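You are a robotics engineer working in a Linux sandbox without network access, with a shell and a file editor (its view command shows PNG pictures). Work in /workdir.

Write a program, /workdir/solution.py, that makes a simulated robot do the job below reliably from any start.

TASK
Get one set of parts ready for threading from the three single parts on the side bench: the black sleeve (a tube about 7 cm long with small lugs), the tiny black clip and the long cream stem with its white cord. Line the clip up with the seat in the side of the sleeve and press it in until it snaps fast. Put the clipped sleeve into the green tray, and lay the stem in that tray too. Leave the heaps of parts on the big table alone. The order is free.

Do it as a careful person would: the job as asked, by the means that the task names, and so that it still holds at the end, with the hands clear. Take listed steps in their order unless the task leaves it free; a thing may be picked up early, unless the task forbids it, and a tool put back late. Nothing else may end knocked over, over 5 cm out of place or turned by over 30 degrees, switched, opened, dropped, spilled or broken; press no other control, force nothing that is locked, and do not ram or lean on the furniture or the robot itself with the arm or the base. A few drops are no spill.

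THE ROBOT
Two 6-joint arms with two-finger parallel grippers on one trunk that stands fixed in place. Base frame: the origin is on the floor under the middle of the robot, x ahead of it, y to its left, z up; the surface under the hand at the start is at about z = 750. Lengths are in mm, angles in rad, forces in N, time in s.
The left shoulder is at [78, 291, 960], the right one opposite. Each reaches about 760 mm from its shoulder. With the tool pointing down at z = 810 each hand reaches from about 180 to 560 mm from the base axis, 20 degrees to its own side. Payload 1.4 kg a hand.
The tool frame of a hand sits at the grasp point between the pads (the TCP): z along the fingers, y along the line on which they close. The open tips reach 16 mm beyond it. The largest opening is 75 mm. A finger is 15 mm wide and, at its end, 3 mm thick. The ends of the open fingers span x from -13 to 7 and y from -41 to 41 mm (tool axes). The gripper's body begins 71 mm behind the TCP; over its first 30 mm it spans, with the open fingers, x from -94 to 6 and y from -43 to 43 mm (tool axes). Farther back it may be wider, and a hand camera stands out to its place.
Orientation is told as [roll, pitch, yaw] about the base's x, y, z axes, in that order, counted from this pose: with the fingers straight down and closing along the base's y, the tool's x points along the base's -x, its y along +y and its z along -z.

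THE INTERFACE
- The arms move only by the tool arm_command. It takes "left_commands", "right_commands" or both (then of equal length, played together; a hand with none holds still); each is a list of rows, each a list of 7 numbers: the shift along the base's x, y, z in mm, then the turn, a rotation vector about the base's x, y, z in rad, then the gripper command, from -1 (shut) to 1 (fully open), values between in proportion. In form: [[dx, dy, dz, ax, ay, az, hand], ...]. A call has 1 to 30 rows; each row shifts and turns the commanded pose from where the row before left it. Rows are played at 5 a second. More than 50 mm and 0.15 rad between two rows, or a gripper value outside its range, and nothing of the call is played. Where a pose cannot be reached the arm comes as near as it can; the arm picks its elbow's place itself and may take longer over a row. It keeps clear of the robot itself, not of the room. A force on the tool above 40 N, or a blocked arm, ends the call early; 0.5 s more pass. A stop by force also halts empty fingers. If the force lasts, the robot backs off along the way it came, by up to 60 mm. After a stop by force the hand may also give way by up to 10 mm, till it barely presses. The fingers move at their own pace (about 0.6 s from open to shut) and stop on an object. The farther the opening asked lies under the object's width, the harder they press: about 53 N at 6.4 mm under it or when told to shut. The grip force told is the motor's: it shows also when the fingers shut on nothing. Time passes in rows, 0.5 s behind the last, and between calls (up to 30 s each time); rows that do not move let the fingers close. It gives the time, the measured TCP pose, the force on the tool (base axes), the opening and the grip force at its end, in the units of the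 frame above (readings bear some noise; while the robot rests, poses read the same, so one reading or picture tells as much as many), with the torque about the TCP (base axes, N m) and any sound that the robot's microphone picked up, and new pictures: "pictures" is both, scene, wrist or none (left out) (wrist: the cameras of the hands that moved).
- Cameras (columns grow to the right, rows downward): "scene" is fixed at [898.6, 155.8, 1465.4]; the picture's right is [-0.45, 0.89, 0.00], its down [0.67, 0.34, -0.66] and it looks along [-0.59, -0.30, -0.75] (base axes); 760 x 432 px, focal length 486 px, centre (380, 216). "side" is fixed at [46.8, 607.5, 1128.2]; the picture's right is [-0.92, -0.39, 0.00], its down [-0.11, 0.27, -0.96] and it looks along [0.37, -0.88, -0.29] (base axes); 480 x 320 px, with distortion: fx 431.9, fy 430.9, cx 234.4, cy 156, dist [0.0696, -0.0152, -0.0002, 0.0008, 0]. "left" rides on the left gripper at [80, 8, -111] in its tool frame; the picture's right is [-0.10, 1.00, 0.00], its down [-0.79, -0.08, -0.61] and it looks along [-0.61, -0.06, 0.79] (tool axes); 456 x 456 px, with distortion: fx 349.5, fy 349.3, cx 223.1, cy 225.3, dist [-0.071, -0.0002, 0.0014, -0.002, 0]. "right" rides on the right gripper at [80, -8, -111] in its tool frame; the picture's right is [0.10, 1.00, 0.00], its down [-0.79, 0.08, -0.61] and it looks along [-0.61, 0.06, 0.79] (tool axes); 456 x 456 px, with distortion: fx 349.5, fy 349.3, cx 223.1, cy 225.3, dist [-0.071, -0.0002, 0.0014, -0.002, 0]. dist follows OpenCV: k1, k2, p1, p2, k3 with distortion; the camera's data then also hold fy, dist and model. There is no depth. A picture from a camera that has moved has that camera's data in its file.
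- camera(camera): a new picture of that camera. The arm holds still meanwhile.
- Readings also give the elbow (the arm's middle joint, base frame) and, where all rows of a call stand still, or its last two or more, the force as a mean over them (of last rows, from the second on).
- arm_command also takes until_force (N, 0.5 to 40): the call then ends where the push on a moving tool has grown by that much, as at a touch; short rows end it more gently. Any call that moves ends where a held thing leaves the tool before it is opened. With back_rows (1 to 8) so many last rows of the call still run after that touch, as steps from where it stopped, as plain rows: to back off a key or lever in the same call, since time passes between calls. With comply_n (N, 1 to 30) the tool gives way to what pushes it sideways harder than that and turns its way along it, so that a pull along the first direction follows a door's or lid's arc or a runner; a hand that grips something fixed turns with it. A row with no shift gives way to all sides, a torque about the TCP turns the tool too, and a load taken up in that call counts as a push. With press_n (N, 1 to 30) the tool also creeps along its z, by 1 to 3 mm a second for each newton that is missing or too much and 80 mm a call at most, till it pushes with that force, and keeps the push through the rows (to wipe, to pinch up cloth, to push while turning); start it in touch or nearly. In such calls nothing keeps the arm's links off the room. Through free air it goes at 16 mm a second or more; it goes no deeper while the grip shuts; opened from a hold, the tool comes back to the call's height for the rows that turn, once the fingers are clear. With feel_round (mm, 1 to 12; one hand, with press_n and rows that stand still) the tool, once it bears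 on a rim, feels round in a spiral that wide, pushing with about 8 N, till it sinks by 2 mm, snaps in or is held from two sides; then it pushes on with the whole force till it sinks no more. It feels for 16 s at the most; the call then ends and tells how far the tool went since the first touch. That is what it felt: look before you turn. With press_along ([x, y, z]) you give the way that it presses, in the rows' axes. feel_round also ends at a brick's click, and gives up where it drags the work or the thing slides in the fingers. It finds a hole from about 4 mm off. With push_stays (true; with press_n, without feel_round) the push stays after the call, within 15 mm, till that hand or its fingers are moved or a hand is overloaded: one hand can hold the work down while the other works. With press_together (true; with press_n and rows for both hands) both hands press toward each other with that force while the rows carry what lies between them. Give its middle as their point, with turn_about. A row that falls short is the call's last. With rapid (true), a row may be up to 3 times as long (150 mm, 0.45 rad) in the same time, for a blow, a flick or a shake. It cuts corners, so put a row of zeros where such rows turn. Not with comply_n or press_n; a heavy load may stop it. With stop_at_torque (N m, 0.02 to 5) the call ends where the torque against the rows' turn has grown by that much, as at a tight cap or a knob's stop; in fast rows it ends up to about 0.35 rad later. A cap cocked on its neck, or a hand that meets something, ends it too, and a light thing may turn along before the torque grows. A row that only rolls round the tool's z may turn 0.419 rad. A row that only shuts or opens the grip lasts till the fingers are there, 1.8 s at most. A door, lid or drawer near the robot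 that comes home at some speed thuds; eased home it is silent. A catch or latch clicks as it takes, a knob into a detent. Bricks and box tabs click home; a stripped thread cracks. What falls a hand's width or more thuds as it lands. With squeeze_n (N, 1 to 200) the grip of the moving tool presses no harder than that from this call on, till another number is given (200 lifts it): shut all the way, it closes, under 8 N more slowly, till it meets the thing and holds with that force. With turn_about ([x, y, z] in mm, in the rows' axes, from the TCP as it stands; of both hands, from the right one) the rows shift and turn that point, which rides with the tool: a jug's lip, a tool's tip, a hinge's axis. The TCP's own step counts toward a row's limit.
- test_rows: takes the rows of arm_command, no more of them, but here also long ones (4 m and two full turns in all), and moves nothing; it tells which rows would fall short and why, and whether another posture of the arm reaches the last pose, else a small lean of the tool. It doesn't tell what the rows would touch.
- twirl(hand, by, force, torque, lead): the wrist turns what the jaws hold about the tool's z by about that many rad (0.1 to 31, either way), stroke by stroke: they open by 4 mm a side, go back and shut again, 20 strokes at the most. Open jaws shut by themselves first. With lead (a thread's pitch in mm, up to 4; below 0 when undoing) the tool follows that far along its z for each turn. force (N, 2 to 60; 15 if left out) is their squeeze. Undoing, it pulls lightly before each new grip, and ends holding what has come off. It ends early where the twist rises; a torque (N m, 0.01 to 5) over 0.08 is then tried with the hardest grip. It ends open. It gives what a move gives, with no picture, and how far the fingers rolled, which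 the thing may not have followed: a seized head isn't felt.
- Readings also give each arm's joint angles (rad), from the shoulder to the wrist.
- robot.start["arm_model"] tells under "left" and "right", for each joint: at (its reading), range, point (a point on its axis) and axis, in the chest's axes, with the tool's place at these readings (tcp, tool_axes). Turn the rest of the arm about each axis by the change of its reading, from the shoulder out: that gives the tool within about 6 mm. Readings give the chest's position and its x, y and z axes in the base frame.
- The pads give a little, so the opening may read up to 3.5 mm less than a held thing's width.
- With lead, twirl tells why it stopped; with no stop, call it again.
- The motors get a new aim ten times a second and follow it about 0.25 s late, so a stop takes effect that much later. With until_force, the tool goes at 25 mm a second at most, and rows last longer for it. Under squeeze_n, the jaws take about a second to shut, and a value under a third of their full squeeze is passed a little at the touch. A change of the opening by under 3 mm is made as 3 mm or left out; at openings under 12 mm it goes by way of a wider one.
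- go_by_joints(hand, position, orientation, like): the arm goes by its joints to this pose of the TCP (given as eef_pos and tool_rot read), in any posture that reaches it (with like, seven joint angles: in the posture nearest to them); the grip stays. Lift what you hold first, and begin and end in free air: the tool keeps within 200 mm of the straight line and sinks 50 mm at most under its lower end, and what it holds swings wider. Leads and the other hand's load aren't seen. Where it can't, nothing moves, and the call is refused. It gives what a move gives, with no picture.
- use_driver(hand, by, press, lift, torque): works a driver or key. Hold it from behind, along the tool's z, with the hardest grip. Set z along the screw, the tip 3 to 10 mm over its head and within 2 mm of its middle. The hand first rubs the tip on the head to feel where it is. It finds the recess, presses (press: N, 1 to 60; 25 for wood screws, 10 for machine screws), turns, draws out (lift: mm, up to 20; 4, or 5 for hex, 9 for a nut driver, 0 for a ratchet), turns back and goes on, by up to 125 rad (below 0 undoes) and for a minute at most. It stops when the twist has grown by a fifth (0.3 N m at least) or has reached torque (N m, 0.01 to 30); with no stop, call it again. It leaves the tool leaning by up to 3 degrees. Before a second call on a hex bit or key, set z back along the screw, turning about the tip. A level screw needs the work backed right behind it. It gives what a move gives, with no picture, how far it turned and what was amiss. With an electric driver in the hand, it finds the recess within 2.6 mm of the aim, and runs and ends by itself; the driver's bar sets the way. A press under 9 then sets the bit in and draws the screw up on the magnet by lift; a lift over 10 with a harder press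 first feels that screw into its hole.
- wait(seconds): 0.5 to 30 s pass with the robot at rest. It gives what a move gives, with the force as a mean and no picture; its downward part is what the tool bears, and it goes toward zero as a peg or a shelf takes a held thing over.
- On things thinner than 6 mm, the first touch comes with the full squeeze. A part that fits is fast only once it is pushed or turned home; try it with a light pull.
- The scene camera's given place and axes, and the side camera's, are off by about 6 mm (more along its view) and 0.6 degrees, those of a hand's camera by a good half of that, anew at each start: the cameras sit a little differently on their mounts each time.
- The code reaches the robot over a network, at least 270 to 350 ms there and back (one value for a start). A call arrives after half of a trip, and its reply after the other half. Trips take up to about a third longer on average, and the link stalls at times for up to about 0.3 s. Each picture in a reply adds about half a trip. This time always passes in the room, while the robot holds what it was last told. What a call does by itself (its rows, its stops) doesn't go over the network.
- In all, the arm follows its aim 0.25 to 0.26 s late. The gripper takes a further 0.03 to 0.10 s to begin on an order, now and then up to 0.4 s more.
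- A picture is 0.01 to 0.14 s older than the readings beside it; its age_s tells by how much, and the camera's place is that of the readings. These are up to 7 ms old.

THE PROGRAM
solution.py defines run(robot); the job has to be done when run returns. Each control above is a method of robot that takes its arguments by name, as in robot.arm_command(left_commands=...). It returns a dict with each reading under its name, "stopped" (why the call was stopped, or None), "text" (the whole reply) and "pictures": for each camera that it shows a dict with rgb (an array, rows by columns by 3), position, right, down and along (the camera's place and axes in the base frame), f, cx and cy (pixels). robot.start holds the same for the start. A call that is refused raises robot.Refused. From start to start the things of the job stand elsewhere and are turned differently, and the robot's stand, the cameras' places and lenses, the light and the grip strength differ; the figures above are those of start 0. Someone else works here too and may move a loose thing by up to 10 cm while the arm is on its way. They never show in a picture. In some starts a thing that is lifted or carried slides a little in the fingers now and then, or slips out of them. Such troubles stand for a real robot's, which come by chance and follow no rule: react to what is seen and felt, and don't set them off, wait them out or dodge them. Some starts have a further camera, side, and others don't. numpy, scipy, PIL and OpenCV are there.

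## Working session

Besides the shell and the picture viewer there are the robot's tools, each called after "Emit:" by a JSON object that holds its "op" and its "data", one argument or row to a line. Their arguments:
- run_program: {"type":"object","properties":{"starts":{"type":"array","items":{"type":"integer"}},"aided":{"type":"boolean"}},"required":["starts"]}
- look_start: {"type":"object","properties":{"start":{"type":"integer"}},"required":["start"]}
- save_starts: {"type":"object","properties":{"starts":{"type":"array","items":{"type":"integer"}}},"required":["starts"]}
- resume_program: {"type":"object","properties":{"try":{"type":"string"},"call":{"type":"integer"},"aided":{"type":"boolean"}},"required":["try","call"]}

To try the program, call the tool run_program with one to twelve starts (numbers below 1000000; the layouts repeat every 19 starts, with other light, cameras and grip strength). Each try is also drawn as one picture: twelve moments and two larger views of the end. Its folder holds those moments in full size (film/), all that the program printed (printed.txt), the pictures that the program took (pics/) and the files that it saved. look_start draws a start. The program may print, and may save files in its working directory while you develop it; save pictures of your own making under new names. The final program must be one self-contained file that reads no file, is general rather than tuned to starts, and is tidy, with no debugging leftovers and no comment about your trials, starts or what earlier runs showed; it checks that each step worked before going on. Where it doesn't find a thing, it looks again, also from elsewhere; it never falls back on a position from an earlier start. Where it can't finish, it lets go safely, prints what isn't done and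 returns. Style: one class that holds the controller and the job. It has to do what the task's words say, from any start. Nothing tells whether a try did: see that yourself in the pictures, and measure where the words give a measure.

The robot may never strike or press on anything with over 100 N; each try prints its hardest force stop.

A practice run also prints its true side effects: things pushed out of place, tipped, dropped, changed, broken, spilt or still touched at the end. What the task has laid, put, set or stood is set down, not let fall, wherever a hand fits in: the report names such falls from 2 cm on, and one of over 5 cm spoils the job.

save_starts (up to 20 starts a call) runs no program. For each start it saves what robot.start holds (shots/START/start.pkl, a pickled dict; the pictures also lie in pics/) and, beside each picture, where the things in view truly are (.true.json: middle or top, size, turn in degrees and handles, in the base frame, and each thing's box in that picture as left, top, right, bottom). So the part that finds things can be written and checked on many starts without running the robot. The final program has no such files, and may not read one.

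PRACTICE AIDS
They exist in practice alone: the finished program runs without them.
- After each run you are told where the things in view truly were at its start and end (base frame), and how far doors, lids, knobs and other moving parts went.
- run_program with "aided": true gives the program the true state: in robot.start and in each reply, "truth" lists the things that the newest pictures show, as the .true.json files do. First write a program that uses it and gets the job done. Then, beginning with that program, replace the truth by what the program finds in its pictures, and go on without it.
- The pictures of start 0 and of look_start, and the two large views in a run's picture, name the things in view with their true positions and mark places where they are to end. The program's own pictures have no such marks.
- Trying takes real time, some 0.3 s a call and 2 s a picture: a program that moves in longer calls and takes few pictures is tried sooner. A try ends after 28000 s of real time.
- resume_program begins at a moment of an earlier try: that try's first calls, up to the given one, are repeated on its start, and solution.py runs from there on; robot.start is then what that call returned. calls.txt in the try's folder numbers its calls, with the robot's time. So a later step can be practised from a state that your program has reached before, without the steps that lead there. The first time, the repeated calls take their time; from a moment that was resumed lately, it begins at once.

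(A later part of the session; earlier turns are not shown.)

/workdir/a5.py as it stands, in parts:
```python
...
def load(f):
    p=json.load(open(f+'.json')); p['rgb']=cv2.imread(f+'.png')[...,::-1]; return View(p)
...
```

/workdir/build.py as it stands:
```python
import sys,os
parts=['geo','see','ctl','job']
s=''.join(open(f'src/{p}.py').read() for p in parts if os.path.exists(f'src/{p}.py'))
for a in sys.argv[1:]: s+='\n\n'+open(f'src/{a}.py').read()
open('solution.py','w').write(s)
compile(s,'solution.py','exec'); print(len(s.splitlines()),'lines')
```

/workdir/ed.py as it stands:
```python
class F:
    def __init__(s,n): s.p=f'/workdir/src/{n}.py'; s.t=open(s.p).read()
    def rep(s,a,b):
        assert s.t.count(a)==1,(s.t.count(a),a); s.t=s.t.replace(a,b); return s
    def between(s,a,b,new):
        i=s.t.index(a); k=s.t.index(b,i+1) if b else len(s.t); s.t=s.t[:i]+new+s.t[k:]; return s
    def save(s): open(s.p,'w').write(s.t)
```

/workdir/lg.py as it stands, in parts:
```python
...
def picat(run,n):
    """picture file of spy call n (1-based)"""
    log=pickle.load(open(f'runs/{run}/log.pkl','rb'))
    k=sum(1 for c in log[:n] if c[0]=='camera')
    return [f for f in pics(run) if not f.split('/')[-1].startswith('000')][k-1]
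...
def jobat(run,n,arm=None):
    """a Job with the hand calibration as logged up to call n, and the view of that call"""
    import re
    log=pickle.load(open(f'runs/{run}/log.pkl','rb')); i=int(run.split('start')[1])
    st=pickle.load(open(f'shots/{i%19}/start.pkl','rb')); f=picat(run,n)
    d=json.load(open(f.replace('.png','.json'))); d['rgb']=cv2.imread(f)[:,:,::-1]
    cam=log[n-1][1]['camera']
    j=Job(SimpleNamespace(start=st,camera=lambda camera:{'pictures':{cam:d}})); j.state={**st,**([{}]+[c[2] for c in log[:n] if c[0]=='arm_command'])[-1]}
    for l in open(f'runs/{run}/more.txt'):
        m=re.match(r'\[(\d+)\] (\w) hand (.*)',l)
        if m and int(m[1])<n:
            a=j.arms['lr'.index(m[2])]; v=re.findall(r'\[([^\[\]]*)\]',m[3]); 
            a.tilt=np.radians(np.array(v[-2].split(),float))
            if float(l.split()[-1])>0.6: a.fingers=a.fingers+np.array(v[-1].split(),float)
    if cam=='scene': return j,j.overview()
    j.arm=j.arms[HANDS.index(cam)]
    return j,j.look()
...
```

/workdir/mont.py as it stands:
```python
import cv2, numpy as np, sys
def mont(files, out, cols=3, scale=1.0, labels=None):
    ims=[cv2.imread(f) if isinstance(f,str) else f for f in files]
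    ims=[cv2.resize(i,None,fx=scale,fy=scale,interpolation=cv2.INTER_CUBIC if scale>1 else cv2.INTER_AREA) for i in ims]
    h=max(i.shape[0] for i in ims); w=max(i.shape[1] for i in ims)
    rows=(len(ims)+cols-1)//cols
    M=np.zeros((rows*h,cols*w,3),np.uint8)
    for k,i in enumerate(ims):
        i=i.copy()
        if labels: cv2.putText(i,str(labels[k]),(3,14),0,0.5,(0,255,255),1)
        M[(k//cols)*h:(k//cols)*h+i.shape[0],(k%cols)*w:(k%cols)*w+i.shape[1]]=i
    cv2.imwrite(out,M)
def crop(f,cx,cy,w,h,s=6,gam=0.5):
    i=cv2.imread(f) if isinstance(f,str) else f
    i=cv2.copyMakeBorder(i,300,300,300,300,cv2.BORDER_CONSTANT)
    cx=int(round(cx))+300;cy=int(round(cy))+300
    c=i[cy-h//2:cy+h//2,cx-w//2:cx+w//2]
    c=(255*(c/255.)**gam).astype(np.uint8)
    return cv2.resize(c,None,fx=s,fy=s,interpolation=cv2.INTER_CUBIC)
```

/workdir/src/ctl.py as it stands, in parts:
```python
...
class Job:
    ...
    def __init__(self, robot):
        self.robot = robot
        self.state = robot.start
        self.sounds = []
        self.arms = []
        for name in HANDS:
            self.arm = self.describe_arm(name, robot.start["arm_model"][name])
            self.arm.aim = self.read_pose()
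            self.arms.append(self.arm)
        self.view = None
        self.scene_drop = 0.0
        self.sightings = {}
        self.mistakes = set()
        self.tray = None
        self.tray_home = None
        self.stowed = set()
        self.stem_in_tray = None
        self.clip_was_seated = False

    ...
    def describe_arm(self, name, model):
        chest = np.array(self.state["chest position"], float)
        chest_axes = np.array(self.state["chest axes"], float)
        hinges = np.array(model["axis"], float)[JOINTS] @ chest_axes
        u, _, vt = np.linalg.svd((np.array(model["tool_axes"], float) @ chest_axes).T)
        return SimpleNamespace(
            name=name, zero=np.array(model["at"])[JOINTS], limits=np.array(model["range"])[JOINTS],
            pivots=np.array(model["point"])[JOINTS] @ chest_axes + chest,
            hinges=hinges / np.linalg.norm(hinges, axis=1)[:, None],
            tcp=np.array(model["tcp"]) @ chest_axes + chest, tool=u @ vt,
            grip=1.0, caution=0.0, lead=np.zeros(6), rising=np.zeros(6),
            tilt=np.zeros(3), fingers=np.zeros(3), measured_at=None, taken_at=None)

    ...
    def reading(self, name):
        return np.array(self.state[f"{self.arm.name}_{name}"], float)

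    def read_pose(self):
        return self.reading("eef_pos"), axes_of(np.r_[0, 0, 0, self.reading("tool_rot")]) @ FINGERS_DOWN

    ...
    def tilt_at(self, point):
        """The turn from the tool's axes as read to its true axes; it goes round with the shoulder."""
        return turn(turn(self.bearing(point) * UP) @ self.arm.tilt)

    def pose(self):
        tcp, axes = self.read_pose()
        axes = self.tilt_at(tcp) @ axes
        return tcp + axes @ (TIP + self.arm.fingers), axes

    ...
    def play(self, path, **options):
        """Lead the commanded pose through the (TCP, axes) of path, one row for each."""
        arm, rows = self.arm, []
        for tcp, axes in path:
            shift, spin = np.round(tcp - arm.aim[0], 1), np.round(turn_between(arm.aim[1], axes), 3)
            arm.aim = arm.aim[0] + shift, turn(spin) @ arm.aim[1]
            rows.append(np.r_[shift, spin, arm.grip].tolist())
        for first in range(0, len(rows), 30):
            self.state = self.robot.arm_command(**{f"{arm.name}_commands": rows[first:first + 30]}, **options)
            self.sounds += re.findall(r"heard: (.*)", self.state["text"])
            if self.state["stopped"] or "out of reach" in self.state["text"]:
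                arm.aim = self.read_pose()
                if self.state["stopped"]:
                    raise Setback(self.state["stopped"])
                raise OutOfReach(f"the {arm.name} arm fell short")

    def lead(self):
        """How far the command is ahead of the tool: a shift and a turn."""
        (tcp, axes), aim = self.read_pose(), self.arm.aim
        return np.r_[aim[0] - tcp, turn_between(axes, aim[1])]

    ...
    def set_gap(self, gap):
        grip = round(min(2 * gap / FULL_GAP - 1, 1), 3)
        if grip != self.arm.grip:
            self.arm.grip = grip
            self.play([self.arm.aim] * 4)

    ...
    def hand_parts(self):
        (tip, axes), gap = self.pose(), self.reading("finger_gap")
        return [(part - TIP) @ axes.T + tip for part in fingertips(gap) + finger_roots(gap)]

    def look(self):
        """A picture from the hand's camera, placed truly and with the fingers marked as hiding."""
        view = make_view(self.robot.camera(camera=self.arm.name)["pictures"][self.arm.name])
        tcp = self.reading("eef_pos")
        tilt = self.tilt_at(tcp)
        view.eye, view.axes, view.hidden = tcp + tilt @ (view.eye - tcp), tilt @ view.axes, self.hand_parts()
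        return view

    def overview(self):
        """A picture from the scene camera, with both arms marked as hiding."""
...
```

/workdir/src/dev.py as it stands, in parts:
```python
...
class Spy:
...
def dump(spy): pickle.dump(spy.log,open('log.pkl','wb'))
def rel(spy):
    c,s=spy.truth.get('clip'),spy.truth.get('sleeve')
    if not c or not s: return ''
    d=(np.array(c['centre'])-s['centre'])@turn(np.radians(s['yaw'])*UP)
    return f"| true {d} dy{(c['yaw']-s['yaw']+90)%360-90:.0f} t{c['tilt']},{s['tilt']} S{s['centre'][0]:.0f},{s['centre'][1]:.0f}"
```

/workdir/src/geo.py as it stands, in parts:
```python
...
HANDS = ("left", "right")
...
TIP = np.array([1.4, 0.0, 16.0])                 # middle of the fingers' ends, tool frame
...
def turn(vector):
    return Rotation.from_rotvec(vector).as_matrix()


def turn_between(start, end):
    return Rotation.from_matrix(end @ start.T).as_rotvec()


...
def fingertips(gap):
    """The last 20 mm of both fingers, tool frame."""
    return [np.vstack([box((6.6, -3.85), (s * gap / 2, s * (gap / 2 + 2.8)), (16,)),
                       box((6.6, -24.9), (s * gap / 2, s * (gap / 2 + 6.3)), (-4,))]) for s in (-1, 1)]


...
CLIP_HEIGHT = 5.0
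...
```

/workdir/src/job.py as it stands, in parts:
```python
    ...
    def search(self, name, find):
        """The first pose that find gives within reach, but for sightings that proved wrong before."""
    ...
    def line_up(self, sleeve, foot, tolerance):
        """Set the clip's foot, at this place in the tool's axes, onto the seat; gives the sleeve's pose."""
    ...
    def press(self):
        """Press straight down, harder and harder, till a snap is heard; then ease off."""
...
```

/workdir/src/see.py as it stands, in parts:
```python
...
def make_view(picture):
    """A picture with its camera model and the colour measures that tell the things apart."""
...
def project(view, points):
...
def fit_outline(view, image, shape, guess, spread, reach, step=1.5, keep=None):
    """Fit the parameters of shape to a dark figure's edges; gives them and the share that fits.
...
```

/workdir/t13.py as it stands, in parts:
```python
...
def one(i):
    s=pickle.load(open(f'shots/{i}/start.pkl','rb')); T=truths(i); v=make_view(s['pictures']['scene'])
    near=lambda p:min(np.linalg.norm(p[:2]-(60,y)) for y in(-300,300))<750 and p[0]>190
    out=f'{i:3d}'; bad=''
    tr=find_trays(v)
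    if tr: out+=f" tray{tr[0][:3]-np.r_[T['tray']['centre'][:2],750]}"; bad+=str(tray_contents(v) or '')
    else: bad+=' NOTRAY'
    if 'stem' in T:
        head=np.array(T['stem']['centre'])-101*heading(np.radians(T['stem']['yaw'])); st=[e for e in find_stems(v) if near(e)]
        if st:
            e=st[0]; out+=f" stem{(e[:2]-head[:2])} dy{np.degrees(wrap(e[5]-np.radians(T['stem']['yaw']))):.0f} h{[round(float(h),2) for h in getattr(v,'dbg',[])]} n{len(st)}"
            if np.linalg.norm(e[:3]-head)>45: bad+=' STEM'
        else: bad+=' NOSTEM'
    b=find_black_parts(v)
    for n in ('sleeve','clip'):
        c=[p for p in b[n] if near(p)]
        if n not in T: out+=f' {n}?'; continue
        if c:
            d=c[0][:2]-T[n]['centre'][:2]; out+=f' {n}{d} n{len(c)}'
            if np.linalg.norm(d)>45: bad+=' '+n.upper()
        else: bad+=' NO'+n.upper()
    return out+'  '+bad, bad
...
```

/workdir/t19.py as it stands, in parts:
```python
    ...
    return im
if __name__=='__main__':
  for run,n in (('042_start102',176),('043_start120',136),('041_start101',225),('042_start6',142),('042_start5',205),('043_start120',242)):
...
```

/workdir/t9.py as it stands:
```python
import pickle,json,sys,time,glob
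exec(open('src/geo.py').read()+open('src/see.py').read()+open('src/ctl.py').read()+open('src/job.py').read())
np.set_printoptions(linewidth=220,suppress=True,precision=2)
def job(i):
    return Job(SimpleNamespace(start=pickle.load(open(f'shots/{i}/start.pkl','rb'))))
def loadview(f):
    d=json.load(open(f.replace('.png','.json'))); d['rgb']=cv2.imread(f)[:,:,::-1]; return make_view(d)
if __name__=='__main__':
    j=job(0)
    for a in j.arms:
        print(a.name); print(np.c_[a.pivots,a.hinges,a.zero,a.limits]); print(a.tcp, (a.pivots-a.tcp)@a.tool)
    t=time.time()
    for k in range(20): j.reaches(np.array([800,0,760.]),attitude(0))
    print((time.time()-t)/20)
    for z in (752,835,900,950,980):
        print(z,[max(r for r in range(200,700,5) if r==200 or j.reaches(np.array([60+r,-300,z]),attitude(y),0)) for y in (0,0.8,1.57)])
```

View /workdir/v/a.png

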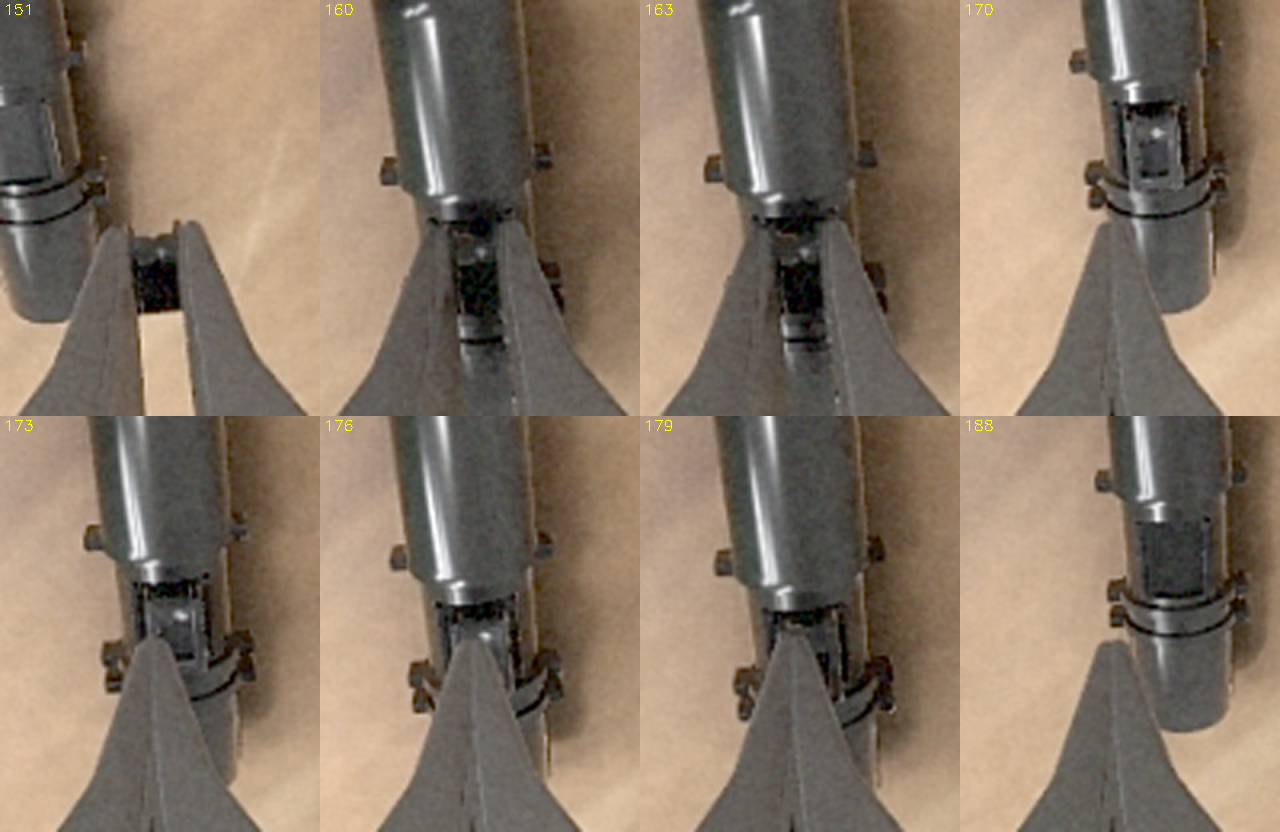

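```bash
cd /workdir && cat src/x7.py src/x8.py; cat > t23.py <<'EOF'
from lg import *
import re,sys
from mont import crop
ims=[];L=[]
for d in sorted(sum((glob.glob(f'runs/{r}_start*') for r in sys.argv[1:]),[])):
    run=d[5:]; lines=open(d+'/more.txt').read().split('\n')
    ks=[k for k,l in enumerate(lines) if ' push 6 ' in l]
    if not ks: continue
    k=ks[0]; n=int(re.match(r'\[(\d+)\]',lines[k-1])[1]); 
    log=pickle.load(open(d+'/log.pkl','rb'))
    tl=[]
    for c in log[n-2:n+4]:
        T={t['name'].split()[-1]:t for t in c[2].get('truth',[])}
        if 'clip' in T and c[0]!='camera': tl.append((T['clip']['tilt'],int(T['clip']['centre'][2])))
    j,v=jobat(run,n); tip,axes=j.pose(); c=project(v,tip)[0]
    m=re.search(r'seat True \[([^\]]*)\] (\S+) \[([^\]]*)\] \S+ (\S+) \| true \[([^\]]*)\] dy(\S+)',lines[k-1])
    print(run,j.arm.name[0],'err',m[1],'raw',m[2],'dir',m[4],'dy',m[6],'true',m[5],tl,[re.search(r'\[([^\]]*)\] \[',l[8:])[1] for l in lines[k:k+3] if 'push' in l][1])
    ims.append(crop(picat(run,n),c[0],c[1]-10,50,50,4,0.55)); L.append(run[2:3]+run[9:]+f' t{tl[2][0]}')
mont(ims,'v/a.png',8,0.8,L)
EOF
python3 t23.py 041 042 043 044
```

```text
class D2(Dev):
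    film=False
    def lay_stem(s,*a):
        s.film=True; super().lay_stem(*a); s.film=False; s.snap(); raise KeyboardInterrupt
    def snap(s):
        o=s.robot.camera(camera='scene'); c=s.robot.truth.get('cord'); print(s.robot.n,s.pose()[0],np.degrees(yaw_and_lean(s.pose()[1])[1]),tr(s.robot,'stem','cord'),{k:v for k,v in c.items() if k in('size','corners')})
    def move(s,*a,**k):
        super().move(*a,**k)
        if s.film: s.snap()
def run(robot):
    spy=Spy(robot); j=D2(spy)
    try: j.work()
    except KeyboardInterrupt: pass
    except Exception: traceback.print_exc()
    dump(spy)
def run(robot):
    j=Job(robot); out=[]
    for j.arm in j.arms: j.park()
    for j.arm in j.arms:
        sg=np.sign(j.arm.pivots[0][1])
        for z in (735,755):
          for yaw in np.radians([-45,0,45,90,135,165])*-sg:
            for y in np.array([150,75,0,-75])*sg:
                xs=np.arange(330,149,-10)
                path=[j.as_read(np.array([x,y,z],float),attitude(yaw)) for x in xs]
                aim=j.arm.aim; rows=[]
                for tcp,ax in path:
                    rows.append(np.r_[tcp-aim[0],turn_between(aim[1],ax),1].round(3).tolist()); aim=(tcp,ax)
                t=robot.test_rows(**{j.arm.name+'_commands':rows})['text']
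                out.append((j.arm.name,z,yaw,y,t))
                if len(out)<4: print(t)
    pickle.dump(out,open('map.pkl','wb'))
041_start10 r err -0.1  0.2  0.4 raw 0.60 dir 1.00 dy 180 true  2.2  0.4 10.  [(0, 768), (1, 768), (1, 768), (1, 767), (1, 767)] -0.6  0.2 -1.7
041_start100 l err  0.7 -0.8  0.4 raw 0.07 dir 1.00 dy 180 true  2.2 -0.  10.  [(0, 768), (1, 768), (1, 767), (1, 767), (0, 767)] -0.9 -0.3 -1.6
041_start101 l err -0.7  0.5  0.4 raw 0.69 dir -1.00 dy -2 true  2.   0.2 10.  [(1, 768), (1, 768), (1, 767), (1, 767), (0, 767)] -1.1  0.6 -2. 
041_start12 l err -0.9 -0.3  0.4 raw 1.14 dir 1.00 dy 180 true  2.  -0.2 10.  [(0, 768), (0, 768), (0, 767), (0, 767), (0, 767)]  0.3  0.5 -1.6
041_start134 r err -0.2  0.3  0.4 raw -0.22 dir 1.00 dy 181 true  2.   0.1 10.  [(1, 768), (1, 768), (3, 767), (2, 767), (1, 767)]  0.  -0.1 -1.2
041_start143 r err -0.7  0.2  0.4 raw -0.34 dir 1.00 dy 177 true  1.4 -0.2 10.  [(0, 768), (0, 768), (1, 767), (1, 767), (0, 767)] -0.8 -0.2 -1.7
041_start16 r err -0.8 -0.4  0.4 raw 0.93 dir -1.00 dy 2 true  2.2  0.3 10.  [(0, 768), (0, 768), (0, 767), (0, 767), (0, 767)] -0.9  0.2 -1.6
041_start17 r err  1.2 -0.1  0.4 raw -0.26 dir 1.00 dy 182 true  2.2  0.4 10.  [(0, 768), (0, 768), (1, 767), (1, 767), (0, 767)] -0.1  0.2 -1.1
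041_start3 l err  0.  -0.8  0.4 raw 0.82 dir 1.00 dy 181 true  1.4  0.4 10.  [(0, 768), (0, 768), (0, 767), (0, 767), (0, 767)] -0.3  0.9 -1.8
041_start5 l err -0.4  0.   0.4 raw -0.89 dir 1.00 dy 180 true  2.2 -0.  10.  [(0, 768), (0, 768), (0, 768), (1, 767), (0, 767)] -0.3  0.9 -1.3
041_start6 l err -0.2  0.1  0.4 raw 1.49 dir -1.00 dy 1 true  1.   0.2 10.  [(0, 768), (0, 768), (0, 767), (0, 767), (1, 767)] -1.1  0.3 -2. 
041_start9 r err 0.6 0.5 0.4 raw 0.42 dir -1.00 dy 1 true  2.2  0.1 10.  [(1, 768), (1, 768), (1, 767), (1, 767), (0, 767)] -0.9  0.7 -2.2
042_start101 l err -0.5 -0.8  0.4 raw 0.71 dir -1.00 dy -1 true  2.   0.2 10.  [(1, 768), (1, 768), (2, 767), (2, 767), (1, 767)] -0.8  0.5 -1.7
042_start102 r err  0.  -0.3  0.4 raw -0.02 dir -1.00 dy 0 true  2.2 -0.4 10.  [(1, 768), (1, 768), (2, 767), (1, 767), (1, 767)]  0.2 -0.6 -2.1
042_start103 l err -0.4  0.3  0.4 raw 1.13 dir -1.00 dy 0 true  2.   0.4 10.  [(1, 768), (1, 768), (1, 767), (1, 767), (0, 767)] -0.2  0.1 -1.4
042_start104 r err -0.8 -0.   0.4 raw 1.05 dir -1.00 dy 0 true  2.2  0.1 10.  [(0, 768), (0, 768), (0, 767), (0, 767), (0, 767)] -0.4  0.2 -1.4
042_start105 r err -0.2  0.8  0.4 raw 0.94 dir 1.00 dy 180 true  1.4 -0.2 10.  [(0, 768), (1, 768), (1, 767), (1, 767), (0, 767)] -0.2 -0.2 -1.4
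042_start106 r err -0.8  0.3  0.4 raw -1.21 dir 1.00 dy 180 true  2.2 -0.  10.  [(0, 768), (1, 768), (1, 768), (1, 767), (1, 767)]  0.2 -0.7 -2. 
042_start107 l err 0.4 0.  0.4 raw 0.36 dir 1.00 dy 181 true  2.  -0.2 10.  [(0, 768), (1, 768), (1, 767), (1, 767), (1, 767)] -0.3 -0.3 -1.5
042_start108 l err -0.4  0.2  0.4 raw 0.28 dir 1.00 dy 180 true  2.1  0.8 10.  [(1, 768), (1, 768), (1, 768), (1, 767), (0, 767)] -0.7  0.1 -2.2
042_start109 l err -0.2  0.2  0.4 raw -0.24 dir 1.00 dy 179 true  2.   0.4 10.  [(0, 768), (0, 768), (0, 768), (0, 767), (0, 767)]  0.1  0.2 -1.3
042_start110 l err -0.2 -0.8  0.4 raw 0.23 dir 1.00 dy 180 true  1.4 -0.1 10.  [(0, 768), (0, 768), (0, 767), (0, 767), (1, 767)] -0.5  0.6 -2.3
042_start5 l err -0.   0.   0.4 raw -0.08 dir 1.00 dy 181 true  1.8 -0.9 10.  [(0, 768), (1, 768), (1, 767), (1, 767), (0, 767)] -0.9 -0.7 -1.7
042_start6 l err -1.3 -0.2  0.4 raw 1.69 dir -1.00 dy -1 true  1.   0.1 10.  [(0, 768), (1, 768), (1, 768), (1, 767), (0, 767)] -1.2  0.2 -2. 
043_start108 l err -0.5 -0.2  0.4 raw -0.00 dir 1.00 dy 180 true  2.  -0.2 10.  [(0, 768), (1, 768), (1, 768), (1, 767), (0, 767)] -0.1  0.9 -2.3
043_start111 r err -0.6  0.5  0.4 raw 0.76 dir -1.00 dy 1 true  2.2  0.3 10.  [(0, 768), (1, 768), (2, 767), (2, 767), (1, 767)] -0.8  0.7 -1.5
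043_start112 r err -0.8  0.5  0.4 raw -0.65 dir 1.00 dy 179 true  2.2  0.4 10.  [(0, 768), (1, 768), (1, 767), (1, 767), (0, 767)]  0.2 -0.2 -0.7
043_start113 l err -0.1  0.2  0.4 raw 0.90 dir -1.00 dy 1 true  2.2 -0.6 10.  [(0, 768), (1, 768), (1, 767), (1, 767), (0, 767)]  0.5  0.8 -2.8
043_start114 l err -0.3  0.5  0.4 raw -0.46 dir 1.00 dy 180 true  1.4 -0.1 10.  [(0, 768), (0, 768), (0, 768), (0, 767), (0, 767)] -0.   0.2 -1.5
043_start115 l err -0.2 -0.5  0.4 raw 0.64 dir 1.00 dy 180 true  1.  -0.2 10.  [(0, 768), (1, 768), (2, 767), (1, 767), (1, 767)]  0.6  0.6 -1.4
043_start116 l err -1.1  0.3  0.4 raw -1.15 dir 1.00 dy 180 true  2.2  0.3 10.  [(0, 768), (1, 768), (1, 767), (1, 767), (0, 767)] -0.5 -0.4 -1.5
043_start117 l err  0.  -0.8  0.4 raw 0.06 dir 1.00 dy 181 true  1.4  0.4 10.  [(0, 768), (0, 768), (0, 767), (0, 767), (1, 767)] -0.2  1.3 -1.4
043_start118 l err 0.2 0.1 0.4 raw -0.59 dir 1.00 dy 180 true  2.2  0.4 10.  [(0, 768), (0, 768), (0, 768), (1, 767), (1, 767)] -0.6  1.  -2.2
043_start119 l err 0.5 0.1 0.4 raw -0.42 dir 1.00 dy 180 true  2.2 -0.1 10.  [(0, 768), (1, 768), (1, 768), (1, 767), (0, 767)] -0.8 -0.1 -1. 
043_start120 l err -1.1  0.2  0.4 raw 1.92 dir -1.00 dy 0 true  1.1  0.9 10.  [(0, 768), (1, 768), (2, 767), (1, 767), (1, 767)] -0.5  0.6 -2. 
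043_start121 r err -0.9  0.4  0.4 raw 0.58 dir -1.00 dy -1 true  1.4  0.2 10.  [(0, 768), (0, 768), (1, 767), (1, 767), (0, 767)] -0.7  0.3 -2.1
044_start122 l err -0.9  0.5  0.4 raw 1.99 dir -1.00 dy 1 true  3.1 -0.3 10.  [(1, 768), (1, 768), (3, 767), (3, 767), (1, 767)]  0.1 -0.2 -1.6
044_start123 r err -0.4 -0.2  0.4 raw 0.50 dir -1.00 dy 0 true  2.2  0.  10.  [(0, 768), (0, 768), (0, 767), (0, 767), (0, 767)] -0.4 -0.2 -1.4
044_start124 l err 0.3 0.6 0.4 raw 2.00 dir 1.00 dy 180 true  2. -1. 10. [(1, 768), (3, 768), (5, 767), (1, 767), (0, 767)] -1.3  1.2 -3.1
044_start125 r err  1.  -0.1  0.4 raw 1.08 dir 1.00 dy 177 true  2.2 -0.1 10.  [(1, 768), (1, 768), (1, 767), (1, 767), (1, 767)] -0.3 -0.7 -2.6
044_start126 l err 0.7 0.  0.4 raw 0.26 dir 1.00 dy 179 true  1.  -0.2 10.  [(0, 768), (0, 768), (1, 767), (1, 767), (1, 767)] -0.1 -0.5 -2.5
044_start127 l err  0.2 -0.5  0.4 raw -0.67 dir 1.00 dy 180 true  2.  -0.2 10.  [(1, 768), (1, 768), (1, 768), (2, 767), (0, 767)] -0.8 -0.1 -1.9
044_start128 r err -0.2 -0.3  0.4 raw 1.57 dir -1.00 dy 0 true  2.  0. 10. [(0, 768), (0, 768), (0, 767), (0, 767), (1, 767)] -1.1 -0.3 -2. 
044_start129 l err -0.2 -0.7  0.4 raw -1.14 dir 1.00 dy 180 true  1.4 -0.1 10.  [(1, 768), (2, 768), (6, 767), (27, 758), (27, 758)]  0.5  0.4 -2.9
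044_start130 r err -1.3  0.1  0.4 raw 1.95 dir -1.00 dy 1 true  2.2  0.2 10.  [(0, 768), (3, 767), (3, 767), (2, 767), (1, 767)] -0.6  0.3 -1.6
044_start131 r err -0.8  0.3  0.4 raw 0.04 dir 1.00 dy 180 true  1.9 -0.6 10.  [(0, 768), (1, 768), (1, 768), (1, 767), (0, 767)]  0.4 -0.5 -1.2
044_start132 l err -0.3  0.5  0.4 raw 0.80 dir -1.00 dy 1 true  1.4  0.1 10.  [(1, 768), (1, 768), (2, 767), (1, 767), (1, 767)]  0.2  0.6 -2. 
044_start139 l err  0.8 -0.1  0.4 raw 0.12 dir -1.00 dy -1 true  1.   0.1 10.  [(0, 768), (1, 768), (1, 767), (1, 767), (0, 767)] -1.   0.3 -2. 
```

View /workdir/v/a.png

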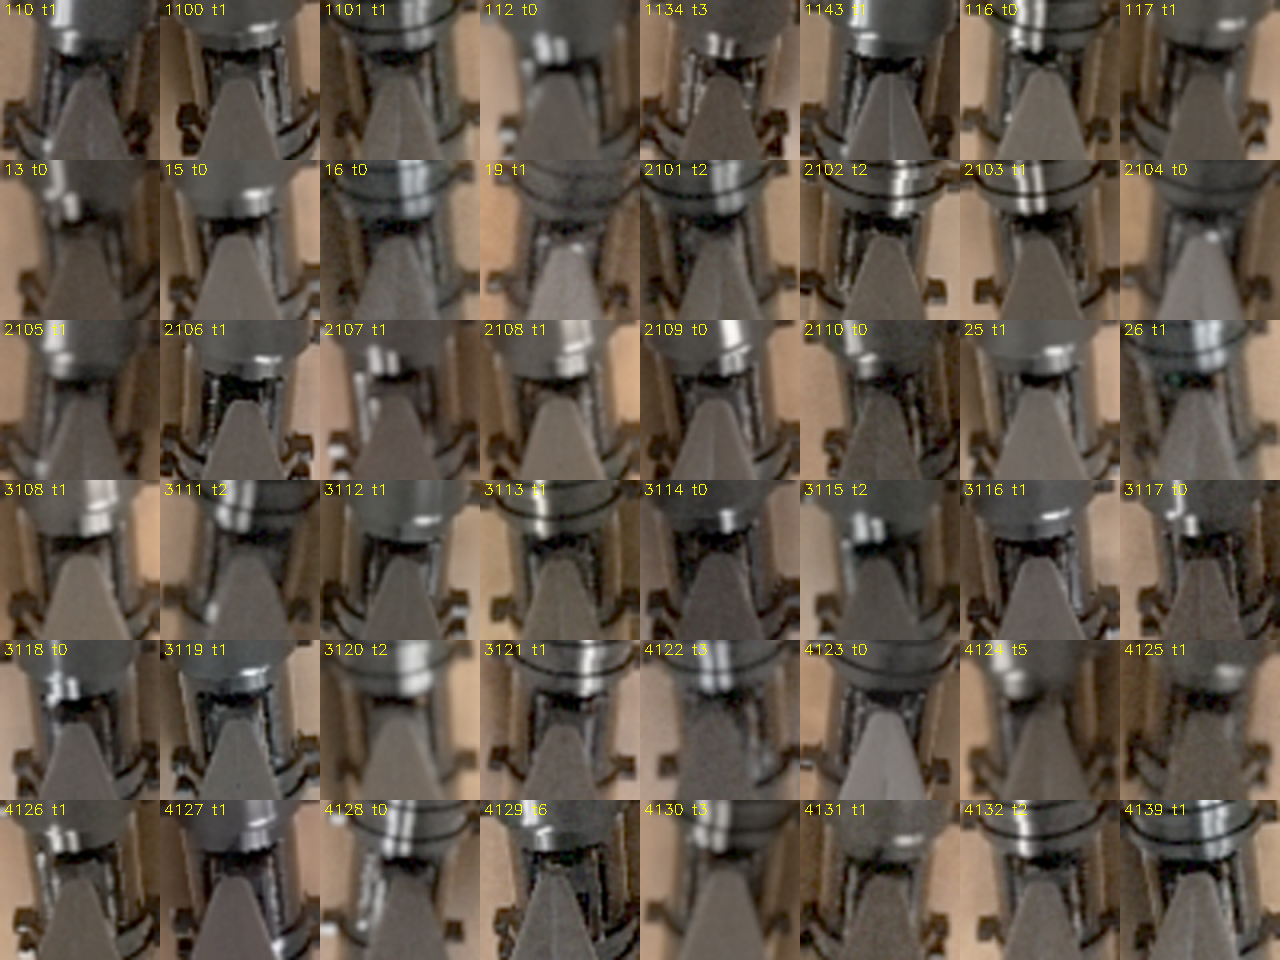

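```bash
cd /workdir && sed -n '160,170p' runs/044_start129/calls.txt | cut -c1-150; cat > t24.py <<'EOF'
from lg import *
import re,sys
R=[]
for d in sorted(sum((glob.glob(f'runs/{r}_start*') for r in sys.argv[1:]),[])):
    run=d[5:]; out=[]
    for l in open(d+'/more.txt'):
        m=re.match(r'\[(\d+)\] \w in hand',l)
        if m:
            j,v=jobat(run,int(m[1])); (tip,axes)=j.pose()
            bare=SimpleNamespace(**{**vars(v),'hidden':[]})
            def shape(x): return [(p-TIP+x[:3])@axes.T+tip for p in fingertips(j.reading('finger_gap')+x[3])]
            x,s=fit_outline(bare,v.warm,shape,np.zeros(4),(2,2,2,2),5,keep=near_tips)
            out.append(f'{x} {s:.2f}'); R.append(x)
    print(run,j.arm.name[0],*out)
print(np.mean(R,0),np.std(R,0))
EOF
python3 t24.py 043 044
```

```text
160 246.4 s camera
161 248.2 s arm_command
162 251.5 s arm_command
163 251.9 s camera
164 253.6 s arm_command
165 255.4 s arm_command
166 256.9 s arm_command
167 258.8 s arm_command
168 260.2 s arm_command
169 263.5 s arm_command
170 263.9 s camera
043_start108 l [-0.42  0.02 -0.08  0.21] 0.66
043_start111 r [0.11 0.46 0.04 0.1 ] 0.59
043_start112 r [-0.24 -0.77 -0.25  0.2 ] 0.65
043_start113 l [-0.37  0.32 -0.12  0.26] 0.63
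043_start114 l [-0.33 -0.19 -0.23  0.25] 0.61
043_start115 l [-0.24  0.06 -0.03  0.25] 0.59
043_start116 l [-0.53  0.5  -0.24 -0.02] 0.60
043_start117 l [-0.23 -0.2  -0.1   0.32] 0.66
043_start118 l [-0.23 -0.46 -0.04  0.21] 0.60
043_start119 l [-0.74  0.53 -0.41  0.34] 0.59
043_start120 l [ 0.25 -0.04  0.31  0.24] 0.57 [ 0.43 -0.26  0.31  0.28] 0.62
043_start121 r [-0.54 -0.23 -0.42  0.04] 0.63
044_start122 l [ 0.28 -0.86  0.22  0.26] 0.60 [ 0.31 -0.59  0.38  0.26] 0.48
044_start123 r [-0.77 -0.65 -0.67  0.05] 0.64 [ 0.49 -0.2   0.04  0.14] 0.46
044_start124 l [-0.05  0.34  0.13  0.26] 0.63 [-0.28  0.84 -0.24  0.59] 0.50
044_start125 r [ 0.33 -1.    0.34  0.12] 0.56 [ 0.31 -0.05  0.26  0.16] 0.57
044_start126 l [-0.14  0.17 -0.05  0.3 ] 0.60 [0.03 0.51 0.09 0.23] 0.52
044_start127 l [ 0.09 -0.45  0.13  0.21] 0.62 [-0.65 -0.24 -0.45  0.17] 0.58
044_start128 r [0.17 0.17 0.08 0.16] 0.53 [0.1  0.37 0.23 0.16] 0.43
044_start129 l [ 0.07 -0.21 -0.01  0.27] 0.61 [-1.03 -0.25 -0.47  0.23] 0.47
044_start130 r [ 0.76 -0.17  0.25  0.16] 0.62 [ 0.95 -0.45  0.41  0.12] 0.62
044_start131 r [0.68 0.2  0.54 0.32] 0.60 [-0.16 -0.17  0.15  0.28] 0.60
044_start132 l [-0.63  0.64  0.11  0.27] 0.65 [-1.08  0.77 -0.8   0.5 ] 0.47
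044_start139 l [0.62 0.56 0.28 0.23] 0.63 [ 0.5  -0.41  0.02  0.16] 0.57
[-0.06 -0.04 -0.01  0.22] [0.49 0.46 0.3  0.11]
```

```bash
cd /workdir && python3 - <<'EOF'
from lg import *
log=pickle.load(open('runs/044_start129/log.pkl','rb'))
print({k:(v if k!='truth' else '...') for k,v in log[178][2].items()})
# camera pose in the tool frame as implied by last state, per picture
for n in range(107,190):
    if log[n-1][0]=='camera' and log[n-1][1]['camera']=='left':
        j,v=jobat('044_start129',n); tip,axes=j.pose()
        print(n,(v.eye-tip)@axes+TIP+j.arm.fingers, np.degrees(turn_between(axes,v.axes))@axes, (tip-v.eye)@v.axes)
EOF
```

```text
{'stopped': None, 'text': 'taken', 'taken': '', 'truth': '...'}
109 [  80.42    7.77 -111.09] [-28.47 -31.41  91.86] [  0.06 -15.08 149.09]
111 [  80.1     7.94 -111.  ] [-28.5  -31.33  91.71] [ -0.41 -15.23 148.84]
113 [  80.37    7.33 -111.13] [-28.43 -31.29  91.89] [  0.38 -14.93 149.09]
115 [  79.71    8.07 -110.83] [-28.47 -31.46  91.75] [ -1.76 -11.28 142.85]
118 [  80.11    8.35 -110.67] [-28.48 -31.37  91.84] [ -2.07 -10.68 143.  ]
120 [  80.27    8.2  -110.93] [-28.43 -31.41  91.78] [ -1.82 -10.74 143.29]
122 [  80.63    7.7  -111.57] [-28.44 -31.13  91.83] [ -1.7  -10.44 144.02]
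124 [  80.25    8.24 -110.72] [-28.57 -31.33  91.71] [ -1.23 -10.58 143.4 ]
127 [  80.11    8.08 -110.68] [-28.51 -31.34  91.76] [ -0.94 -10.59 143.28]
130 [  80.53    8.14 -111.13] [-28.51 -31.34  91.82] [ -0.92 -10.52 143.89]
137 [  80.2     7.83 -110.81] [-28.51 -31.25  91.75] [ -0.82 -10.47 143.43]
140 [  80.39    8.11 -110.82] [-28.51 -31.39  91.84] [ -0.81 -10.51 143.56]
143 [  80.61    8.03 -110.62] [-28.51 -31.32  91.8 ] [ -0.85 -10.13 143.53]
147 [  80.41    8.03 -110.52] [-28.49 -31.43  91.78] [ -0.7  -10.36 143.32]
150 [  79.96    7.81 -111.12] [-28.47 -31.35  91.79] [ -0.6  -10.94 143.52]
151 [  79.89    7.73 -111.12] [-28.46 -31.35  91.78] [ -0.53 -10.99 143.48]
154 [  80.46    7.72 -110.87] [-28.49 -31.39  91.81] [ -0.42 -10.5  143.62]
157 [  80.46    7.8  -110.98] [-28.54 -31.37  91.76] [ -0.62 -10.61 143.7 ]
160 [  79.96    7.57 -111.09] [-28.51 -31.34  91.78] [ -0.46 -11.   143.48]
163 [  80.26    8.25 -111.09] [-28.47 -31.47  91.77] [ -0.84 -10.86 143.69]
170 [  80.27    7.64 -110.55] [-28.56 -31.39  91.78] [ -0.48 -10.57 143.23]
173 [  80.44    8.09 -111.06] [-28.47 -31.53  91.83] [ -0.52 -10.79 143.76]
176 [  79.99    8.02 -111.09] [-28.39 -31.36  91.84] [ -0.64 -10.78 143.53]
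179 [  80.52    7.83 -110.82] [-28.5  -31.45  91.79] [ -0.47 -10.52 143.62]
188 [  80.1     7.78 -111.05] [-28.45 -31.46  91.74] [ -0.39 -10.96 143.54]
```

```bash
cd /workdir && cat > /tmp/e.py <<'EOF'
import sys; sys.path.insert(0,'/workdir')
from ed import F
c=F('ctl')
c.rep('''        self.arms = []
        for name in HANDS:
            self.arm = self.describe_arm(name, robot.start["arm_model"][name])
            self.arm.aim = self.read_pose()
            self.arms.append(self.arm)
''','''        self.arms = [self.describe_arm(name, robot.start["arm_model"][name]) for name in HANDS]
        for self.arm in self.arms:
            self.arm.aim = self.read_pose()
''')
c.rep('''tilt=np.zeros(3), fingers=np.zeros(3), measured_at=None, taken_at=None)''','''tilt=np.zeros(3), fingers=np.zeros(3), mount=None, measured_at=None, taken_at=None)''')
c.between('    def look(self):','    def overview(self):','''    def look(self):
        """A picture from the hand's camera, placed rigidly on the hand and with the fingers marked as hiding."""
        arm, (tcp, axes) = self.arm, self.read_pose()
        view = make_view(self.robot.camera(camera=arm.name)["pictures"][arm.name])
        arm.mount = arm.mount or ((view.eye - tcp) @ axes, axes.T @ view.axes)
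        axes = self.tilt_at(tcp) @ axes
        view.eye, view.axes, view.hidden = tcp + axes @ arm.mount[0], axes @ arm.mount[1], self.hand_parts()
        return view

''')
c.save()
EOF
python3 /tmp/e.py
cat > mkres.py <<'EOF'
"""state of the job at a call of a logged run, as source text for a resume experiment"""
from lg import *
import re
def state(run,n):
    log=pickle.load(open(f'runs/{run}/log.pkl','rb')); i=int(run.split('start')[1])
    k=max(m for m in range(1,n+1) if log[m-1][0]=='camera'); j,_=jobat(run,k)
    out={}
    first=next(c[2] for c in log if c[0]=='arm_command')
    st=pickle.load(open(f'shots/{i}/start.pkl','rb'))
    for a in j.arms:
        j.arm=a; j.state=st; aim=j.read_pose(); grip=1
        for c in log[:n]:
            rows=c[1].get(a.name+'_commands')
            if rows:
                for r in rows: aim=(aim[0]+r[:3],turn(r[3:6])@aim[1]); grip=r[6]
                if c[2]['stopped'] or 'out of reach' in c[2]['text']: j.state=c[2]; aim=j.read_pose()
        out[a.name]=dict(aim=aim,grip=grip,tilt=a.tilt,fingers=a.fingers)
    for l in open(f'runs/{run}/more.txt'):
        m=re.match(r'\[(\d+)\] (\w) (?:track|recognise) sleeve \[([^\]]*)\] \[([^\]]*)\]',l)
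        if m and int(m[1])<=n: out['sleeve']=np.r_[np.array(m[3].split(),float),np.radians(np.array(m[4].split(),float))]; out['arm']='lr'.index(m[2])
    out['model']=st['arm_model']; out['chest']={k:st[k] for k in('chest position','chest axes')}
    return out
if __name__=='__main__':
    import sys,base64
    s=state(sys.argv[1],int(sys.argv[2]))
    open('src/res.py','w').write('import base64\nRES=pickle.loads(base64.b64decode(%r))\n'%base64.b64encode(pickle.dumps(s))+'''
def resumed(robot,cls=None):
    robot.start.setdefault('arm_model',RES['model'])
    for k,v in RES['chest'].items(): robot.start.setdefault(k,v)
    spy=Spy(robot); j=(cls or Dev)(spy)
    for a in j.arms:
        vars(a).update(RES[a.name]); j.arm=a; a.lead=a.rising=j.lead(); a.measured_at=j.pose()[0]
    j.arm=j.arms[RES['arm']]
    return spy,j
''')
    print({k:v for k,v in s.items() if k not in('model',)})
EOF
python3 mkres.py 044_start129 166
cat > src/x9.py <<'EOF'
GAP,DX,DY=0,0,0
def run(robot):
    spy,j=resumed(robot); j.shown=('push',)
    try:
        j.set_gap(GAP)
        log=j.log
        def lg(tag,*a,**k):
            if tag=='push': print('push',a[0],a[1],rel(spy))
            elif tag=='seat' and a[0]: print('seat',a[1],j.reading('finger_gap'),rel(spy))
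            else: log(tag,*a,**k)
        j.log=lg
        j.line_up(RES['sleeve'],np.array([DX,DY,CLIP_HEIGHT]),(1.0,0.5)); j.press(); print('END',GAP,DX,DY,j.sounds,rel(spy))
    except Exception: traceback.print_exc()
    dump(spy)
EOF
cat > setx.sh <<'EOF'
sed -i "1s/.*/GAP,DX,DY=$1/" src/x9.py; python3 build.py dev res x9
EOF
sh setx.sh 0,0,1.5
```

```text
{'left': {'aim': (array([447.7,  90.2, 806.1]), array([[-0.63, -0.78,  0.05],
       [-0.78,  0.62, -0.04],
       [ 0.  , -0.06, -1.  ]])), 'grip': -0.333, 'tilt': array([ 0.01,  0.03, -0.03]), 'fingers': array([-0.21, -0.46, -6.93])}, 'right': {'aim': (array([ 215.6, -297.7,  964.5]), array([[-1.  ,  0.  ,  0.06],
       [ 0.  ,  1.  , -0.  ],
       [-0.06, -0.  , -1.  ]])), 'grip': 0.2, 'tilt': array([0.01, 0.05, 0.  ]), 'fingers': array([1.46, 0.38, 1.67])}, 'sleeve': array([440.3 ,  91.  , 766.9 ,  -0.02,   0.  ,   0.87]), 'arm': 0, 'chest': {'chest position': [0.1, -0.0, 960.0], 'chest axes': [[1.0, 0.0, 0.0], [0.0, 1.0, 0.0], [0.0, 0.0, 1.0]]}}
1507 lines
```

Emit:
{"op": "resume_program", "data": {
  "try": "044_start129",
  "call": 166,
  "aided": true
}}

```text
start 129: the program ran to its end; ended at 289 s after 17 calls; force stops 0; side effects: none; picture: runs/045_start129/film.png
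truly, at the start (base frame, mm): spare black sleeve middle [439.0, 100.0, 758.0], turned 50.0 degrees; green tray middle [525.0, -123.0, 776.0], turned 2.0 degrees; spare stem middle [389.0, -24.0, 754.0], turned 10.0 degrees; stem's tied cord middle [289.0, -141.0, 752.0]; loose clip middle [280.0, 120.0, 752.0], turned 180.0 degrees
truly, at the end (base frame, mm): spare black sleeve middle [440.0, 98.0, 758.0], turned 50.0 degrees; green tray middle [531.0, -122.0, 772.0], turned 2.0 degrees; spare stem middle [506.0, -110.0, 759.0], turned 91.0 degrees; loose clip middle [443.0, 101.0, 757.0], turned -130.0 degrees; white tip middle [503.0, 4.0, 757.0], turned to -1.2 degrees (shut 0.0, open 90.0); stem's tied cord middle [545.0, -198.0, 755.0]
truly, parts that move: white tip turns from 0 (shut) to 90 (open) degrees: -1.2 at the start, -1.2 to -1.2 on the way, -1.2 at the end
seat [-0.7 -0.   0.4] 0.0 | true [ 1.4 -0.1 10. ] dy180 t1,0 S440,98
push 6 [-0.2  0.6 -1.9] | true [ 2.8 -0.2 10. ] dy180 t3,1 S440,97
push 9 [-0.2  0.1 -2.5] | true [ 2.8 -0.2  9. ] dy180 t5,0 S440,97
push 12 [ 0.2  0.5 -6. ] | true [ 4.2 -0.4 -1. ] dy180 t22,0 S440,98
push 15 [-0.1  0.6 -6.7] | true [ 4.2 -0.4 -1. ] dy180 t22,0 S440,98
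push 18 [-0.1  0.9 -7.6] | true [ 4.2 -0.4 -1. ] dy180 t22,1 S440,98
END 0 0 1.5 [] | true [ 4.2 -0.4 -1. ] dy180 t21,0 S440,98
```

```bash
cd /workdir && sh setx.sh 0,0,-0.5
```

```text
1507 lines
```

Emit:
{"op": "resume_program", "data": {
  "try": "044_start129",
  "call": 166,
  "aided": true
}}

```text
start 129: the program ran to its end; ended at 308 s after 27 calls; force stops 0; side effects: none; picture: runs/046_start129/film.png
truly, at the start (base frame, mm): spare black sleeve middle [439.0, 100.0, 758.0], turned 50.0 degrees; green tray middle [525.0, -123.0, 776.0], turned 2.0 degrees; spare stem middle [389.0, -24.0, 754.0], turned 10.0 degrees; stem's tied cord middle [289.0, -141.0, 752.0]; loose clip middle [280.0, 120.0, 752.0], turned 180.0 degrees
truly, at the end (base frame, mm): spare black sleeve middle [440.0, 97.0, 758.0], turned 50.0 degrees; green tray middle [531.0, -122.0, 772.0], turned 2.0 degrees; spare stem middle [506.0, -110.0, 759.0], turned 91.0 degrees; loose clip middle [441.0, 98.0, 767.0], turned -130.0 degrees; white tip middle [503.0, 4.0, 757.0], turned to -1.2 degrees (shut 0.0, open 90.0); stem's tied cord middle [545.0, -198.0, 755.0]
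truly, parts that move: white tip turns from 0 (shut) to 90 (open) degrees: -1.2 at the start, -1.2 to -1.2 on the way, -1.2 at the end
seat [-0.9 -0.7  0.4] 0.0 | true [ 1.4 -0.1 10. ] dy180 t1,0 S440,98
seat [1.4 0.4 0.4] 0.0 | true [ 1.4 -0.1 10. ] dy180 t1,0 S440,98
seat [0.4 1.1 0.4] 0.0 | true [ 2.2  0.5 10. ] dy180 t1,0 S440,97
seat [ 0.2 -0.6  0.4] 0.0 | true [ 2.2  0.5 10. ] dy180 t1,0 S440,97
seat [-0.  -0.4  0.4] 0.0 | true [ 2.2  0.5 10. ] dy180 t1,0 S440,97
push 6 [ 0.2  0.6 -1.9] | true [ 1.4 -0.1 10. ] dy180 t1,0 S440,97
push 9 [-0.3  0.4 -2.4] | true [ 1.4 -0.1  9. ] dy180 t2,0 S440,97
  [25] heard: snap
push 12 [-0.1  1.1 -3.9] | true [2.2 0.5 9. ] dy180 t1,0 S440,97
END 0 0 -0.5 ['snap'] | true [ 1.4 -0.1  9. ] dy180 t0,0 S440,97
```

```bash
cd /workdir && sh setx.sh 3,0,1.5
```

```text
1507 lines
```

Emit:
{"op": "resume_program", "data": {
  "try": "044_start129",
  "call": 166,
  "aided": true
}}

```text
start 129: the program ran to its end; ended at 291 s after 18 calls; force stops 0; side effects: none; picture: runs/047_start129/film.png
truly, at the start (base frame, mm): spare black sleeve middle [439.0, 100.0, 758.0], turned 50.0 degrees; green tray middle [525.0, -123.0, 776.0], turned 2.0 degrees; spare stem middle [389.0, -24.0, 754.0], turned 10.0 degrees; stem's tied cord middle [289.0, -141.0, 752.0]; loose clip middle [280.0, 120.0, 752.0], turned 180.0 degrees
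truly, at the end (base frame, mm): spare black sleeve middle [440.0, 97.0, 758.0], turned 50.0 degrees; green tray middle [531.0, -122.0, 772.0], turned 2.0 degrees; spare stem middle [506.0, -110.0, 759.0], turned 91.0 degrees; loose clip middle [441.0, 99.0, 767.0], turned -130.0 degrees; white tip middle [503.0, 4.0, 757.0], turned to -1.2 degrees (shut 0.0, open 90.0); stem's tied cord middle [545.0, -198.0, 755.0]
truly, parts that move: white tip turns from 0 (shut) to 90 (open) degrees: -1.2 at the start, -1.2 to -1.2 on the way, -1.2 at the end
seat [ 0.6 -0.3  0.4] 2.6 | true [ 1.4 -0.1 10. ] dy180 t1,0 S440,98
push 6 [-0.6  0.7 -2.3] | true [ 2.2  0.5 10. ] dy180 t1,0 S440,97
push 9 [-0.6  0.6 -2.7] | true [2.2 0.5 9. ] dy180 t2,0 S440,97
  [16] heard: snap
push 12 [-0.3  0.1 -4. ] | true [ 2.8 -0.2  9. ] dy180 t1,0 S440,97
END 3 0 1.5 ['snap'] | true [2.2 0.5 9. ] dy180 t0,0 S440,97
```

```bash
cd /workdir && sh setx.sh 3,0,2.8
```

```text
1507 lines
```

Emit:
{"op": "resume_program", "data": {
  "try": "044_start129",
  "call": 166,
  "aided": true
}}

```text
start 129: the program ran to its end; ended at 289 s after 17 calls; force stops 0; side effects: none; picture: runs/048_start129/film.png
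truly, at the start (base frame, mm): spare black sleeve middle [439.0, 100.0, 758.0], turned 50.0 degrees; green tray middle [525.0, -123.0, 776.0], turned 2.0 degrees; spare stem middle [389.0, -24.0, 754.0], turned 10.0 degrees; stem's tied cord middle [289.0, -141.0, 752.0]; loose clip middle [280.0, 120.0, 752.0], turned 180.0 degrees
truly, at the end (base frame, mm): spare black sleeve middle [440.0, 97.0, 758.0], turned 50.0 degrees; green tray middle [531.0, -122.0, 772.0], turned 2.0 degrees; spare stem middle [506.0, -110.0, 759.0], turned 91.0 degrees; loose clip middle [442.0, 99.0, 767.0], turned -131.0 degrees; white tip middle [503.0, 4.0, 757.0], turned to -1.2 degrees (shut 0.0, open 90.0); stem's tied cord middle [545.0, -198.0, 755.0]
truly, parts that move: white tip turns from 0 (shut) to 90 (open) degrees: -1.2 at the start, -1.2 to -1.2 on the way, -1.2 at the end
seat [-1.  -1.1  0.4] 2.6 | true [ 1.4 -0.1 10. ] dy180 t1,0 S440,98
seat [0.5 0.2 0.4] 2.6 | true [ 1.4 -0.1 10. ] dy179 t1,0 S440,98
push 6 [-0.   0.2 -1.9] | true [ 2.2  0.5 10. ] dy179 t1,0 S440,97
  [15] heard: snap
push 9 [ 0.1  0.7 -3.4] | true [ 2.8 -0.2  9. ] dy179 t1,0 S440,97
END 3 0 2.8 ['snap'] | true [ 2.8 -0.2  9. ] dy179 t0,0 S440,97
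```

```bash
cd /workdir && sh setx.sh 3,0,-3
```

```text
1507 lines
```

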